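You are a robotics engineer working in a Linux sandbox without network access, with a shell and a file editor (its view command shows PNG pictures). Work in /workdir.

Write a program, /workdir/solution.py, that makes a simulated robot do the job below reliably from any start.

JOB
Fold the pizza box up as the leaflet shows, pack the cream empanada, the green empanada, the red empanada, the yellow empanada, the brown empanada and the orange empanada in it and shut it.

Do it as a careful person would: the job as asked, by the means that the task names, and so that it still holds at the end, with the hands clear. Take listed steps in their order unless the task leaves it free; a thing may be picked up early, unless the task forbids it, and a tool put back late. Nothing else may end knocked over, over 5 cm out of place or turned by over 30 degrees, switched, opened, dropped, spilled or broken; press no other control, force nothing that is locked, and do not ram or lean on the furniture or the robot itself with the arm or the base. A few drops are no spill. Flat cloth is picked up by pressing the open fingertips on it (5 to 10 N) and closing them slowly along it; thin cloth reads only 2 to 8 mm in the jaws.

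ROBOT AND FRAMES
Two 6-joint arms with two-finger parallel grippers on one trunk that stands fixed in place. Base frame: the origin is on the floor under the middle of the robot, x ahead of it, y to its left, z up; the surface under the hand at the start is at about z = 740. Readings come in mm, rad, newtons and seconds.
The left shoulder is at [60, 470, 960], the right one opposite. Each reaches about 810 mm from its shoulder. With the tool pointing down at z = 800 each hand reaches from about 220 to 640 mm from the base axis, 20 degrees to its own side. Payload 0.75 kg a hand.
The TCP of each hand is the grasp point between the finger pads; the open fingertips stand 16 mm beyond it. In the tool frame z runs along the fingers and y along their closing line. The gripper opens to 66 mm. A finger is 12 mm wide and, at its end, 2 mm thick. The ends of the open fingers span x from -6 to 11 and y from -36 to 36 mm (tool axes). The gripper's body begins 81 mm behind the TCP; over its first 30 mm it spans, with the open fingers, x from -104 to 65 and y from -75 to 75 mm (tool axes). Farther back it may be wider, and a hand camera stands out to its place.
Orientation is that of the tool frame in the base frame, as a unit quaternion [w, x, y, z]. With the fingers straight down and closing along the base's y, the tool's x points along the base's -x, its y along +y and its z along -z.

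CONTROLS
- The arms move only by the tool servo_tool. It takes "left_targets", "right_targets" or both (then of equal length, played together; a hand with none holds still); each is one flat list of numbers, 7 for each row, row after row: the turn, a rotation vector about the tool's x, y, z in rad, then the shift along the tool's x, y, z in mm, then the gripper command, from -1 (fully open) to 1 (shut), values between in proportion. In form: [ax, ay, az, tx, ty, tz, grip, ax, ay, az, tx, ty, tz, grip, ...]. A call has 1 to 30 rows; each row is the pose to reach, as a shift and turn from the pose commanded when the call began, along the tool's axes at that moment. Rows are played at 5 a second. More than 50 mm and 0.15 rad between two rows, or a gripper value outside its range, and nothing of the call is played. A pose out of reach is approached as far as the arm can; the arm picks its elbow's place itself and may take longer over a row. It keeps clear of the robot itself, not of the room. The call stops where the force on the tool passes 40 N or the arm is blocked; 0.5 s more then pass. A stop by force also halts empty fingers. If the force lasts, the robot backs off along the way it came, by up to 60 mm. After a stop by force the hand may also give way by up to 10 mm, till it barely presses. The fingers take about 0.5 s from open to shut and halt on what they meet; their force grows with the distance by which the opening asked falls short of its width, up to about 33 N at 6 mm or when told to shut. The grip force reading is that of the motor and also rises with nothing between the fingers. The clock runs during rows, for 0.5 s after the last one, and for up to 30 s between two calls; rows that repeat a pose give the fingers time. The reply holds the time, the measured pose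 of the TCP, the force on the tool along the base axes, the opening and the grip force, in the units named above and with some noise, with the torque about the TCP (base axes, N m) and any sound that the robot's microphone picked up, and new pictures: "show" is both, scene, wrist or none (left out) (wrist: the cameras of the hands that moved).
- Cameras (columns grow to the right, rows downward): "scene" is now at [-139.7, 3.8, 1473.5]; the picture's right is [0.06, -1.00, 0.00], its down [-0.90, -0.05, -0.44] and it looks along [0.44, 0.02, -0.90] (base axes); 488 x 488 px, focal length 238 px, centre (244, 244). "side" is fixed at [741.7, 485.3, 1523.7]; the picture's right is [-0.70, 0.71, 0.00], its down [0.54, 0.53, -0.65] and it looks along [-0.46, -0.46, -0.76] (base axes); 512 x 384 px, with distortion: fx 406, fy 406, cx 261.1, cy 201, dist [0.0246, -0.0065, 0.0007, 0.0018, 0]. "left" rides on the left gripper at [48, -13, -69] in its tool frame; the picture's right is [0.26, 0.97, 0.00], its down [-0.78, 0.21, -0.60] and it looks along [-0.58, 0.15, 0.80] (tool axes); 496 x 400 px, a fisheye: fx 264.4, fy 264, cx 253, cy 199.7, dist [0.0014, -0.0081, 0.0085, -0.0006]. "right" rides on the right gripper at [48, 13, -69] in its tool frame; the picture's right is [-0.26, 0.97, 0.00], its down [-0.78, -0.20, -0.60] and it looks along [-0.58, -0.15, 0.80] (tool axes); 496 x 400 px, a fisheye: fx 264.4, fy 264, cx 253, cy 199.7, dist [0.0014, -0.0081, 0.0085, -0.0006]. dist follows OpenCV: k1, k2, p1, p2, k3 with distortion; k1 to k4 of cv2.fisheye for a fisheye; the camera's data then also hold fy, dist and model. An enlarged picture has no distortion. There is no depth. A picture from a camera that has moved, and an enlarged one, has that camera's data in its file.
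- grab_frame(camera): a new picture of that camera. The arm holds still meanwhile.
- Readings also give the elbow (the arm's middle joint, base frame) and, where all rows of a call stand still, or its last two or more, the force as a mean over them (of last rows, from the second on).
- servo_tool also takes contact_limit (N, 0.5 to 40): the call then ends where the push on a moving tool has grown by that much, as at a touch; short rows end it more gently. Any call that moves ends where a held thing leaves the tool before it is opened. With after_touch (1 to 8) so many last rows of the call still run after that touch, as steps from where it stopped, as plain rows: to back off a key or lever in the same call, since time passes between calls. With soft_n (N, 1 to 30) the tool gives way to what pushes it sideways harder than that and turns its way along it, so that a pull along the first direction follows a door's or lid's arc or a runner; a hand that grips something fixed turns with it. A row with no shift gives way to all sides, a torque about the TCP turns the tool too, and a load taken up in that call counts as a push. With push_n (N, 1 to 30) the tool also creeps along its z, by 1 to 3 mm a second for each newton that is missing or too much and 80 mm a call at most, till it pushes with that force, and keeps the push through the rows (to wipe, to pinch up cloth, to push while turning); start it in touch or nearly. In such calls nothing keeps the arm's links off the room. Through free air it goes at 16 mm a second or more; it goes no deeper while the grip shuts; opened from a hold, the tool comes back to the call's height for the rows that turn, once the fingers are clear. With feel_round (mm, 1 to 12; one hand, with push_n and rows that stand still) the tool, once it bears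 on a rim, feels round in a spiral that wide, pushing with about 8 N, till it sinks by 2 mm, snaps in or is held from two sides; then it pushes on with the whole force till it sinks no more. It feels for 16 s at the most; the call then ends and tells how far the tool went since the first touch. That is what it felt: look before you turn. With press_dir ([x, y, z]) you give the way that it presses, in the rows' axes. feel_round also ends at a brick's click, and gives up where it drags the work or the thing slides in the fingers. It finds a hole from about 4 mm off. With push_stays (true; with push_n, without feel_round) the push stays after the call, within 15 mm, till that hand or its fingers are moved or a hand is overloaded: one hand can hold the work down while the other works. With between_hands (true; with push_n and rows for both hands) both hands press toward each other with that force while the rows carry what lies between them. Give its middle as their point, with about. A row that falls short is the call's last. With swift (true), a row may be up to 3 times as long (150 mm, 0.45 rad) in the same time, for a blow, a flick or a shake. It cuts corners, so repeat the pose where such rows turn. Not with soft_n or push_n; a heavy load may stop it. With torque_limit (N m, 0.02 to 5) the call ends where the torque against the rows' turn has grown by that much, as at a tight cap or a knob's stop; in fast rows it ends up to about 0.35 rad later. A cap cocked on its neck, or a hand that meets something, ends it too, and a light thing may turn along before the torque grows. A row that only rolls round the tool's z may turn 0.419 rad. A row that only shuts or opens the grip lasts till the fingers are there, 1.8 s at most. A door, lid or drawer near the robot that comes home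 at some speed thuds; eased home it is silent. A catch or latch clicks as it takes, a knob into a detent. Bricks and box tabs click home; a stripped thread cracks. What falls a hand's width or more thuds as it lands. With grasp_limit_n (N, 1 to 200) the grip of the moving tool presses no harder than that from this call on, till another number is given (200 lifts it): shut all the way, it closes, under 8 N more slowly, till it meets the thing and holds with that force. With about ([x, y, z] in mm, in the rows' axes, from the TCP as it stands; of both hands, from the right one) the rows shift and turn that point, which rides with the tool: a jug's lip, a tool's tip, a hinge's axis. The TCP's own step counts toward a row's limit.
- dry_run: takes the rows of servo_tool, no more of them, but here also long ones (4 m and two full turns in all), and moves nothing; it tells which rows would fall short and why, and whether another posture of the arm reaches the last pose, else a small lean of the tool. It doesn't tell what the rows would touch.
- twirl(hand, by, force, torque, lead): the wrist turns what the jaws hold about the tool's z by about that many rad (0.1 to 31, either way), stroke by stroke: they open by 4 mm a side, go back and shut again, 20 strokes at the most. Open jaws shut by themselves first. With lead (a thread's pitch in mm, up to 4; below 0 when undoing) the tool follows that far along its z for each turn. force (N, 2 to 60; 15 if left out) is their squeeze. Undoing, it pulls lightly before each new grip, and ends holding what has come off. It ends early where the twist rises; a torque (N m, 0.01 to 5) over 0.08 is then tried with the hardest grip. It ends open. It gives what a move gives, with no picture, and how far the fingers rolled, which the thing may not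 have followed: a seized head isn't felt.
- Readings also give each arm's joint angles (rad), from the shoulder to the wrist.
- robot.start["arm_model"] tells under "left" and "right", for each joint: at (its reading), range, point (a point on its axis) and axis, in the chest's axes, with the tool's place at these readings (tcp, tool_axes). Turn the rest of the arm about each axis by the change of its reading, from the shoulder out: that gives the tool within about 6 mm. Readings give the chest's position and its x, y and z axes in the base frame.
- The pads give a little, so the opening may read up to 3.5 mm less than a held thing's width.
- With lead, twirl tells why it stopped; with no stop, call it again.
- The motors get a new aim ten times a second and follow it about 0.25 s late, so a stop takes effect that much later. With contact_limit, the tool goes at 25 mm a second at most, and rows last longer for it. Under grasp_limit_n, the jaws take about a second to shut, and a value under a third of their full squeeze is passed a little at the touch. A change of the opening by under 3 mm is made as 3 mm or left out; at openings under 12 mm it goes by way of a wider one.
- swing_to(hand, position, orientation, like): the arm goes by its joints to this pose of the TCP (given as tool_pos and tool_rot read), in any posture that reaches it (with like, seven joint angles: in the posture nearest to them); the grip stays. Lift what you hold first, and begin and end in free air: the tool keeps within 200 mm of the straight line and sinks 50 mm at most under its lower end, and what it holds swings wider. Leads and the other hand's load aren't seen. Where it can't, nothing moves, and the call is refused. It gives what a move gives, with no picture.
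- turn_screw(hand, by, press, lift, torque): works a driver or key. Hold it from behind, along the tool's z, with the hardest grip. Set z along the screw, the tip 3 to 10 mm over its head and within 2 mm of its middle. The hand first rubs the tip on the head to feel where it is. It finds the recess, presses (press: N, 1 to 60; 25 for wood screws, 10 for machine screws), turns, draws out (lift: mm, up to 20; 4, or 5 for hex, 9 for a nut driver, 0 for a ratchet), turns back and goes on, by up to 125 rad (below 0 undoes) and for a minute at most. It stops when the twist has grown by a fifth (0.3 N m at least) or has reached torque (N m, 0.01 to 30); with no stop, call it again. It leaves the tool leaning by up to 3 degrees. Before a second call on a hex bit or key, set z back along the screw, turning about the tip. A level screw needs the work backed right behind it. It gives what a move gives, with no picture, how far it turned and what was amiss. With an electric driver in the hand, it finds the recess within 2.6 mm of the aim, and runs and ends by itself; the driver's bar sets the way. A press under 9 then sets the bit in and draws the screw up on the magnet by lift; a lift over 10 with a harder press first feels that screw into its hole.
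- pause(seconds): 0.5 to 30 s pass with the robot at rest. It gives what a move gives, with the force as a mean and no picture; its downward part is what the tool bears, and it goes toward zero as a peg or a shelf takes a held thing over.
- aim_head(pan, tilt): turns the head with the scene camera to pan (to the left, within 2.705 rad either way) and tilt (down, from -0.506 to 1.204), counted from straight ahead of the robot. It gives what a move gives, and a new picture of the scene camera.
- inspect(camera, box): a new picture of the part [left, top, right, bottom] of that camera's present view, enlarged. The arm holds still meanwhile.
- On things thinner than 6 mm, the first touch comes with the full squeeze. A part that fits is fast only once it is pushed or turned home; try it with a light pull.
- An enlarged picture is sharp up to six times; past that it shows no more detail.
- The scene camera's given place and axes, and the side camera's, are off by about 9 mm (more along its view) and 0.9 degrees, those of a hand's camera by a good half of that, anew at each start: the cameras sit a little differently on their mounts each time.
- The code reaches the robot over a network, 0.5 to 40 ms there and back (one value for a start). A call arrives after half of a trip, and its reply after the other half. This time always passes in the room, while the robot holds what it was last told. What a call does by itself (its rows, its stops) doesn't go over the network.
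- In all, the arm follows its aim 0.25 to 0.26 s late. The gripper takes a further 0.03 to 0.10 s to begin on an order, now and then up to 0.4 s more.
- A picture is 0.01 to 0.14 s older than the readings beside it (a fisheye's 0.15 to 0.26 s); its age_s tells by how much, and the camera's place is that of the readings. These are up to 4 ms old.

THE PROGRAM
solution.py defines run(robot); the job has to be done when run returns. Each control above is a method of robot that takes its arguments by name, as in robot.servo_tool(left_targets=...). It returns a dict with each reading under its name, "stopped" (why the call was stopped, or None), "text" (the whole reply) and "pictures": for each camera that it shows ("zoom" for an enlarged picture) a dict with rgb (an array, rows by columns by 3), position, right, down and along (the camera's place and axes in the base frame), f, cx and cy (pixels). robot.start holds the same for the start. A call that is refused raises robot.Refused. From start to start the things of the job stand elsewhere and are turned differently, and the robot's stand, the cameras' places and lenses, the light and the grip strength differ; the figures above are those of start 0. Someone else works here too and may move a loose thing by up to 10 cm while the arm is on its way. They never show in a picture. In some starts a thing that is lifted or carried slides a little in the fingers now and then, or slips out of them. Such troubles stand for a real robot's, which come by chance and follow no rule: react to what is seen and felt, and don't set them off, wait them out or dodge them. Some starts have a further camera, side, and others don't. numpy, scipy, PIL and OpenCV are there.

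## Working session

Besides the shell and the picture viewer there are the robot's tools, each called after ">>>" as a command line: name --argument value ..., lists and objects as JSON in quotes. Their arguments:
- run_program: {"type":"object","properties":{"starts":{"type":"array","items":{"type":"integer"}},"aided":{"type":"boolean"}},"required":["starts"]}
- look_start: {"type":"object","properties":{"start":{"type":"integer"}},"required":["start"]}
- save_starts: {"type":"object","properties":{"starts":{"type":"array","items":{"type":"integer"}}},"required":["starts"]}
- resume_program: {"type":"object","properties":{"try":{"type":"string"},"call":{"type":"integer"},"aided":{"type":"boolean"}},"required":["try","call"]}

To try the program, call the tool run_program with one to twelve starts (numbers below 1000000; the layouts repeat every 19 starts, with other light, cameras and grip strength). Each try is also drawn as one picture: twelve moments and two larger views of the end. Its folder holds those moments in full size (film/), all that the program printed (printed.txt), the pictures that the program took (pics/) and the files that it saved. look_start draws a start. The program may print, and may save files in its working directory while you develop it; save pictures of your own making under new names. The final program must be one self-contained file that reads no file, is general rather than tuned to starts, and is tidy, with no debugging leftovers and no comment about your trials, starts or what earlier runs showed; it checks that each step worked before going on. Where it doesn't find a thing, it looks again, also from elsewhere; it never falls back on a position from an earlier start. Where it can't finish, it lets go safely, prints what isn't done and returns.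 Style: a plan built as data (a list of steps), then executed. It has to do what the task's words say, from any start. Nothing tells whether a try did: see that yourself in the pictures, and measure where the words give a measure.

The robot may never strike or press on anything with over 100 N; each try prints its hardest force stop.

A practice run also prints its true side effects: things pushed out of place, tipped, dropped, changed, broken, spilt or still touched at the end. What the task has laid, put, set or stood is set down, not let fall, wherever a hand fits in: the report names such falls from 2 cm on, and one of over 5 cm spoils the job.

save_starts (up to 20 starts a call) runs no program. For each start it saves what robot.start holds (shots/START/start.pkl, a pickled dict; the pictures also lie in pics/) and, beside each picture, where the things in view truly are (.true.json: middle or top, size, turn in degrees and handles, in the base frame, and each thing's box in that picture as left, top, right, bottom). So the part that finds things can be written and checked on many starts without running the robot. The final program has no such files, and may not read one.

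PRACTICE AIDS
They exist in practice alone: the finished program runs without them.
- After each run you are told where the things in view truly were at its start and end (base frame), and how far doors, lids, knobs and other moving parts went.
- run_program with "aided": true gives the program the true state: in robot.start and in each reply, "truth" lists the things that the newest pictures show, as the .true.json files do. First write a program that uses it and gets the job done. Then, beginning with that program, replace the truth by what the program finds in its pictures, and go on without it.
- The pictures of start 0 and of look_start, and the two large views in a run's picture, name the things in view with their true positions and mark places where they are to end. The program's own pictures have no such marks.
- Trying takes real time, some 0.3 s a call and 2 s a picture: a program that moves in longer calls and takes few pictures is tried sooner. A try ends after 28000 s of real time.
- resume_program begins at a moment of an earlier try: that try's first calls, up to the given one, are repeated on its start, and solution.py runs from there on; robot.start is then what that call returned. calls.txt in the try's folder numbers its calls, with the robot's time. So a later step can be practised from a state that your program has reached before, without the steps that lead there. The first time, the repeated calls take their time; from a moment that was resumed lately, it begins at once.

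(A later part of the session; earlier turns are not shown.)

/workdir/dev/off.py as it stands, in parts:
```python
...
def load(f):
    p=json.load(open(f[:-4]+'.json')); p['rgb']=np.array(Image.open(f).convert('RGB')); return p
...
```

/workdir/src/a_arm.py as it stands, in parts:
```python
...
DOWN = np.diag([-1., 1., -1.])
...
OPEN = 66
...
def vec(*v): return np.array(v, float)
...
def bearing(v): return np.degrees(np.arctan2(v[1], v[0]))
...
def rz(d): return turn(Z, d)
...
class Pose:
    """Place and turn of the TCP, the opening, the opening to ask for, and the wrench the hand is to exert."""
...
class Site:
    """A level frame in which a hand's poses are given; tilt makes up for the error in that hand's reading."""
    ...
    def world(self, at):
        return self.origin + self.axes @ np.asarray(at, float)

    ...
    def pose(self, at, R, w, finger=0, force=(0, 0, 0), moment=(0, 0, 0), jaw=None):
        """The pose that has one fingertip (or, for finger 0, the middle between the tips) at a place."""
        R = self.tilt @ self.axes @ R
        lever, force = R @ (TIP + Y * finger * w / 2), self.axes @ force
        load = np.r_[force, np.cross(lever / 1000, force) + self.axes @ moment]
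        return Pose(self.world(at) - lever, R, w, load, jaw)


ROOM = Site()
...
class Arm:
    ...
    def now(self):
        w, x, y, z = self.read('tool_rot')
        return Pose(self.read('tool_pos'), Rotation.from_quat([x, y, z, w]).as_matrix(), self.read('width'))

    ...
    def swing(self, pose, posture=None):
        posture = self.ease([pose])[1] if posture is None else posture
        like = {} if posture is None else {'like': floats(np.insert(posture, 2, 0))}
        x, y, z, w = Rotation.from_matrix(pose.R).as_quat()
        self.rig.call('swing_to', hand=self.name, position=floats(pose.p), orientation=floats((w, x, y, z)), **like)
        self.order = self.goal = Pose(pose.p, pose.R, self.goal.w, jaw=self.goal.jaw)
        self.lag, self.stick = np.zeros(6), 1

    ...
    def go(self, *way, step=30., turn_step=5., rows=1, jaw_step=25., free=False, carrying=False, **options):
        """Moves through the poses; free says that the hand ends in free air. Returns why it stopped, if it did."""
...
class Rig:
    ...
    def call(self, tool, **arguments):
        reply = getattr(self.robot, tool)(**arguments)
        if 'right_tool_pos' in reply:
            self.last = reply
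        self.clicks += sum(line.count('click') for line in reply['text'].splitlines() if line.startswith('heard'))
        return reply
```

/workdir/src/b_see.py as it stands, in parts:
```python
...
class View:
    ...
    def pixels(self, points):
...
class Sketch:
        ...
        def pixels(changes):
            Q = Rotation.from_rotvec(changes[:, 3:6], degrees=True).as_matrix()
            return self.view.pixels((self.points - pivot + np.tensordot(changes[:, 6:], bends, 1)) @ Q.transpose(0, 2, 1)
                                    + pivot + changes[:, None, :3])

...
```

```bash
cd /workdir; cat dev/off.py dev/top.py dev/m.py dev/t13.py dev/t15.py; ls shots | wc -l; ls shots/0 shots/0/pics; ls runs | tail -5
```

```text
import sys,json,glob,re,pickle,time
for f in ('a_arm','b_see'): exec(open(f'/workdir/src/{f}.py').read())
np.set_printoptions(precision=1, suppress=True, linewidth=170)
from PIL import Image
def q2r(q): return Rotation.from_quat([q[1], q[2], q[3], q[0]]).as_matrix()
def load(f):
    p=json.load(open(f[:-4]+'.json')); p['rgb']=np.array(Image.open(f).convert('RGB')); return p
def overlay(v,c,B,angles,tag=''):
    im=v.rgb.copy(); k=Sketch(v,c,B,angles); at=v.pixels(k.points); t=k.normal[:,::-1]*(1,-1)*2
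    for p,d,q in zip(at,t,k.read(at,1.2)): cv2.line(im,tuple(((p-d)*16).astype(int)),tuple(((p+d)*16).astype(int)),(0,90,255) if q>.33 else (255,0,0),1,cv2.LINE_AA,4)
    cv2.putText(im,tag+' %.2f'%k.match(),(5,18),0,.55,(255,0,255),1); return im
TRUE = {'far side': 'left side', 'near side': 'right side', 'far wing': 'left lid wing', 'near wing': 'right lid wing', 'flap': 'lid flap', 'front': 'front wall', 'top': 'wall top', 'inner': 'inner wall', 'back': 'back wall', 'lid': 'lid',
        'far front ear': 'left front ear', 'near front ear': 'right front ear', 'far back ear': 'left back ear', 'near back ear': 'right back ear'}
def trueangles(T): return {k:T['pizza box '+m]['now'] for k,m in TRUE.items() if 'pizza box '+m in T}
def montage(ims,cols,f='/workdir/tmp/m.png'):
    h=max(i.shape[0] for i in ims); w=max(i.shape[1] for i in ims); M=np.zeros(((len(ims)+cols-1)//cols*h,cols*w,3),np.uint8)
    for n,i in enumerate(ims): M[n//cols*h:n//cols*h+i.shape[0],n%cols*w:n%cols*w+i.shape[1]]=i
    Image.fromarray(M).save(f)
def things(s):
    seen={}
    for cam in ('scene','right','left','side'):
        try: T=json.load(open(f'/workdir/shots/{s}/pics/000_{cam}.true.json'))
        except: continue
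        for t in (T if isinstance(T,list) else T['things']): seen[t['name']+(str(t['centre']) if t['name']=='empanada' else '')]=t
    return seen
def truebox(s):
    t=things(s)['pizza box']; return vec(*t['centre'][:2],743),rz(t['yaw']-180)
def start(s): return pickle.load(open(f'/workdir/shots/{s}/start.pkl','rb'))
import pickle,sys,json,glob
exec(open('/workdir/src/a_arm.py').read()); exec(open('/workdir/src/b_see.py').read())
ims=[]
for n in map(int,sys.argv[1:]):
    s=pickle.load(open(f'/workdir/shots/{n}/start.pkl','rb')); v=View(s['pictures']['scene'])
    xs,ys=np.meshgrid(np.arange(900,50,-3.),np.arange(600,-1000,-3.),indexing='ij')
    im=v.sample(v.rgb,np.stack([xs,ys,xs*0+741],-1)).copy()
    for x in range(200,900,100): cv2.line(im,(0,int((900-x)/3)),(8,int((900-x)/3)),(255,0,0)); cv2.putText(im,str(x),(9,int((900-x)/3)+3),0,.3,(255,0,0))
    for y in range(-800,600,200): cv2.putText(im,'|%d'%y,(int((600-y)/3),280),0,.3,(255,0,0))
    cv2.putText(im,str(n),(490,20),0,.7,(255,0,255),2); ims.append(im)
while len(ims)%3: ims.append(ims[0]*0)
cv2.imwrite('/workdir/tmp/m.png',np.vstack([np.hstack(ims[i:i+3]) for i in range(0,len(ims),3)])[...,::-1])
#!/usr/bin/env python3
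"""m.py RUN [cols] name name ... -> tmp/m.png montage"""
import sys,glob,os,numpy as np
from PIL import Image,ImageDraw
a=sys.argv[1:]
run=sorted(glob.glob(f'/workdir/runs/{a[0]}*'))[-1] if a[0]!='last' else sorted(glob.glob('/workdir/runs/*'))[-1]
cols=int(a[1]); S=int(a[2]); fs=[]
allp=sorted(glob.glob(f'{run}/pics/*.png'),key=lambda f:int(os.path.basename(f).split('_')[0]))
for n in a[3:]:
    if ':' in n:
        k,lo,hi=n.split(':'); fs+=[f for f in allp if k in os.path.basename(f)][int(lo) if lo else None:int(hi) if hi else None]; continue
    fs+=sorted(glob.glob(f'{run}/pics/{n}*.png')) or sorted(glob.glob(f'{run}/{n}'))
rows=(len(fs)+cols-1)//cols
M=Image.new('RGB',(cols*S,rows*S))
for i,f in enumerate(fs):
    im=Image.open(f).convert('RGB'); k=S/max(im.size); im=im.resize((int(im.width*k),int(im.height*k)),Image.LANCZOS)
    ImageDraw.Draw(im).text((3,3),os.path.basename(f)[:-4],fill=(255,0,255))
    M.paste(im,((i%cols)*S,(i//cols)*S))
M.save('/workdir/tmp/m.png'); print(run,len(fs))
def run(robot):
    aided(); rig,box=restore(robot,'101_start4',1714); a,l=rig.right,rig.left
    h=Helper(box); box.ls=ls=h.site; h.hold_floor()
    box.sight(a,(0,-358),rx(25)@DOWN); box.rs=rs=box.site
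    def T(tag): tr(tag,(a,rs.local(a.now().tip(1))),(l,ls.local(l.now().tip())),keys=('back','lid','flap','near wing')); print('        b',trueback(rig))
    def G(back,flap,w,off=0):
        R,t=panel_frames({'back':back,'flap':flap})['flap']; return rs.pose(R@vec(0,-372-off,-1.5)+t,R@rx(90)@DOWN,w,jaw=0 if w<4 else w)
    b,f=trueback(rig)[0]-2,box.angles['flap']
    a.go(G(b,f,24,60),G(b,f,24,4),free=True); a.go(G(b,f,3),rows=4); T('pinched')
    a.go(*[G(x,min(f,120-x),3) for x in np.linspace(b,45,5)],step=14); T('45')
    a.go(*[G(x,min(f,120-x),3) for x in np.linspace(50,80,4)],step=14); T('80')
    a.go(*[G(x,min(f,120-x),3) for x in np.linspace(70,20,5)],step=20); T('20')
    a.go(G(20,f,20),rows=3); a.go(G(20,f,20,70),free=True); T('free')
    def A(back,lid,d,lean,w,off=0,f=0):
        R,t=panel_frames({'back':back,'lid':lid})['lid']; p=R@vec(0,-155-d,-CARD-off)+t
        return rs.pose((0,p[1],max(p[2],6)),rx(lean)@DOWN,w,1,(0,0,-f))
    b=trueback(rig)[0]-2
    out=A(b,0,270,55,0,30); a.go(out.moved(Z*130),out,A(b,0,178,60,0,32),turn_step=7,free=True); T('under')
    for p in ((30,0,175,62,0,12),(55,0,165,62,0),(90,0,150,58,0),(90,20,150,55,0),(90,38,150,50,0),(80,20,150,58,0),(55,10,165,62,0),(30,0,175,62,0),(30,0,270,55,0)):
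        a.go(A(*p),step=14); T(str(p))
    h.leave_floor(); T('left'); save(rig,box,'creased')
    B=lambda s,z,f=0: ls.pose((-10,s,z),rx(-45)@DOWN,0,force=(0,0,-f))
    l.go(B(40,90),B(30,30),B(3,30),free=True)
    for p in ((30,0,175,62,0,12),(55,0,165,62,0),(70,20,150,58,0),(85,30,125,50,15),(90,45,85,35,45),(90,58,50,28,62),(90,70,48,32,56)):
        a.go(A(*p),step=14); T(str(p))
    save(rig,box,'straddled'); zoom(rig,box.site.world((0,0,60)),60)
def run(robot):
    aided(); rig,box=restore(robot,'108_start4',1784); a,l=rig.right,rig.left; rs=box.rs; ls=box.ls
    def T(tag): tr(tag+' b %.0f'%trueback(rig)[0],(a,rs.local(a.now().tip(1))),(l,ls.local(l.now().tip())),keys=('lid','flap','near wing'))
    B=lambda s,z,f=0,w=0: ls.pose((-10,s,z),rx(-45)@DOWN,w,force=(0,0,-f))
    def P(gap,f,r=27):
        R,t=panel_frames({'back':90,'lid':90-gap,'flap':f})['flap']; p=R@vec(0,-358-r,-CARD)+t; return B(p[1]-106.6,p[2])
    hold=a.goal
    l.go(P(19,54),P(19,80),P(18,112),step=4); T('pushed')
    for g,r in ((15,27),(11,24),(7,14)):
        a.go(hold.moved(-Z*(19-g)*.8),rows=2); T('right'); l.go(P(g,112,r),step=4); T('left')
    zoom(rig,box.site.world((0,0,60)),60)
    p=ls.local(l.now().tip()); l.go(B(p[1]+25,p[2]+6),step=3); T('off')
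    a.go(hold.moved(-Z*20),step=2); T('down'); save(rig,box,'down')
    l.go(B(20,110),B(-30,100),free=True); l.go(B(-30,51),B(-30,51,10),step=5); T('home')
    l.go(B(-30,60),step=3); T('left off'); a.go(hold.moved(vec(0,-8,-10)),hold.moved(vec(0,-20,60)),step=3); l.go(B(60,150)); T('clear')
    zoom(rig,box.site.world((0,0,60)),60)
    for i in range(2): rig.call('pause',seconds=15); T('wait')
19
shots/0:
pics
start.pkl

shots/0/pics:
000_left.json
000_left.png
000_left.true.json
000_right.json
000_right.png
000_right.true.json
000_scene.json
000_scene.png
000_scene.true.json
000_side.json
000_side.png
000_side.true.json
105_start4
106_start4
107_start4
108_start4
109_start4
```

View /workdir/start0/pics/000_scene.png

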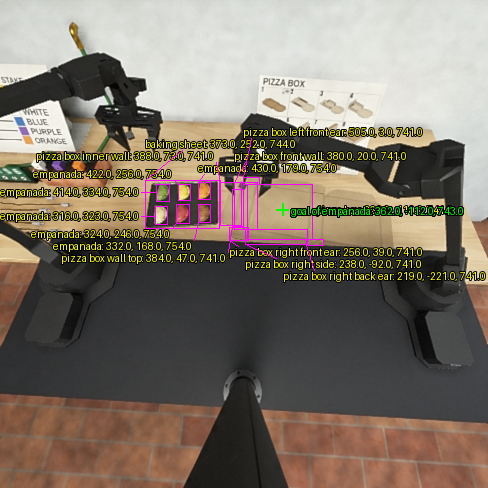

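View /workdir/start0/pics/000_side.png

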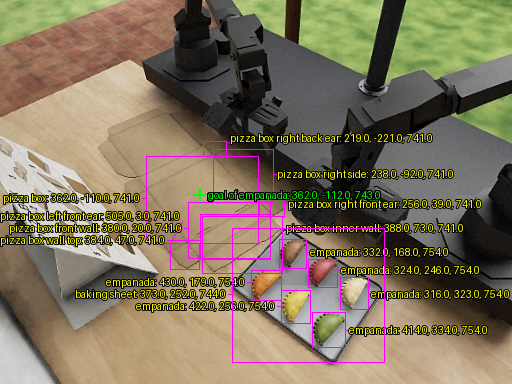

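```bash
cd /workdir; cat dev/t1.py; python3 - <<'E'
import pickle,glob
f=sorted(glob.glob('runs/078*/fit_*.pkl'))[3]
cam,p,a,r,T=pickle.load(open(f,'rb'))
print(f,cam.keys(),len(a),[type(x).__name__ for x in a],a[4],a[5],r.keys())
print(T['pizza box']); print([ (k,v) for k,v in T.items() if 'empan' in k or 'leaf' in k or 'sheet' in k])
E
python3 -c "
import json
T=json.load(open('/workdir/shots/0/pics/000_scene.true.json'))
T=T if isinstance(T,list) else T['things']
for t in T:
  if 'empan' in t['name'] or 'sheet' in t['name']: print(t)
" | head -4
```

```text
def run(robot):
    g=Rig(robot); a=g.left
    es=[t for t in robot.start['truth'] if t['name']=='empanada']; e=min(es,key=lambda t:np.hypot(t['centre'][0]-60,t['centre'][1]-470))
    R=rz(e['yaw']%180-180*(e['yaw']%180>90))@DOWN; p=vec(*e['centre'][:2],748)
    T=lambda z,w: tip_pose(p+Z*z,R,w)
    a.swing(T(80,66),like=like(track(a,[T(0,66)])[0])); a.go(T(80,66),T(2,66),free=True)
    def t(w,cap=None,rows=1,n=2):
        t0=g.last['time']; k={'grasp_limit_n':cap} if cap else {}
        a.goal=T(2,w); a.play([T(2,w)]*rows,**k); s='jaw %.1f cap %s: dt %.1f w %.1f gf %.1f'%(w,cap,g.last['time']-t0,a.now().w,a.read('finger_force'))
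        for _ in range(n): g.note(robot.pause(seconds=.5)); s+=' > %.1f %.1f'%(a.now().w,a.read('finger_force'))
        if n: print(s)
    t(0,200,10); t(0,200,10); t(0,200,10); c=a.now().w
    for d in (0,-3,-6):
        t(c+14,n=0); t(c+d,rows=2)
    t(c+14,n=0)
    for d in (3,1,-1,-2,-3,-5,-3,0): t(c+d,n=1)
    t(c+3,n=0); t(0,14,3); t(0,22,1,3); t(c+3,200,n=0); t(0,22,1,3); t(c+3,200,n=0); t(c-6,22,1,3)
    a.go(T(2,66),T(60,66))
{'name': 'empanada', 'centre': [316.0, 323.0, 754.0], 'size': [76.0, 41.0, 21.0], 'yaw': -170.0, 'tilt': 0, 'foot_top_z': [744.0, 765.0], 'box': [155, 206, 167, 224]}
{'name': 'empanada', 'centre': [414.0, 334.0, 754.0], 'size': [76.0, 41.0, 21.0], 'yaw': -180.0, 'tilt': 0, 'foot_top_z': [744.0, 765.0], 'box': [156, 184, 169, 201]}
{'name': 'empanada', 'centre': [324.0, 246.0, 754.0], 'size': [76.0, 41.0, 21.0], 'yaw': -177.0, 'tilt': 0, 'foot_top_z': [744.0, 765.0], 'box': [176, 204, 189, 223]}
{'name': 'empanada', 'centre': [422.0, 256.0, 754.0], 'size': [76.0, 41.0, 21.0], 'yaw': -167.0, 'tilt': 0, 'foot_top_z': [744.0, 765.0], 'box': [178, 184, 190, 200]}Traceback (most recent call last):
  File "<stdin>", line 2, in <module>
IndexError: list index out of range
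```

```bash
cd /workdir; ls runs/*/fit_*.pkl | wc -l; cat > dev/s1.py <<'E'

import pickle
def run(robot):
    rig=Rig(robot); out={}; truth={}
    def note(r):
        for t in r.get('truth') or []: truth[t['name']+(str(t['centre']) if t['name']=='empanada' else '')]=t
        return r
    note(robot.start)
    rig.left.go(Pose((330,400,1030),DOWN,OPEN),step=48,free=True); rig.right.go(Pose((300,-620,1050),DOWN,OPEN),step=48,free=True)
    out['scene']=note(rig.call('aim_head',pan=-.3,tilt=.9))['pictures']['scene']; out['scene']=note(rig.call('grab_frame',camera='scene'))['pictures']['scene']; v=View(out['scene'])
    def zoom(p,r):
        u=v.pixels(vec(*p)); h=r*238/((vec(*p)-v.p)@v.R[:,2])
        return note(rig.call('inspect',camera='scene',box=[int(max(0,u[0]-h)),int(max(0,u[1]-h)),int(u[0]+h),int(u[1]+h)]))['pictures']['zoom']
    out['wide']=zoom((400,-330,743),520)
    b=truth['pizza box']; s=Site(vec(*b['centre'][:2],743),rz(b['yaw']-180))
    out['blank']=zoom(s.world((0,-95,0)),340)
    e=np.mean([t['centre'] for k,t in truth.items() if t['name']=='empanada'],0)
    out['sheet']=zoom(e,200)
    def look(a,pose,tag):
        a.swing(pose); a.go(pose,free=True); rig.call('pause',seconds=.6); out[tag]=note(rig.call('grab_frame',camera=a.name))['pictures'][a.name]; n=a.now(); out[tag+' pose']=(n.p,n.R,n.w)
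    p=s.world((0,-100,150)); p[0]=min(p[0],400)
    look(rig.right,ROOM.pose(p,s.axes@DOWN,OPEN),'right')
    look(rig.left,ROOM.pose((min(e[0],450),max(e[1],150),900),rz(bearing(e-rig.left.points[0]))@DOWN,OPEN),'left')
    out['truth']=truth; pickle.dump(out,open('survey.pkl','wb'))
E
cat src/a_arm.py src/b_see.py dev/s1.py > solution.py; python3 -m py_compile solution.py
```

```text
542
```

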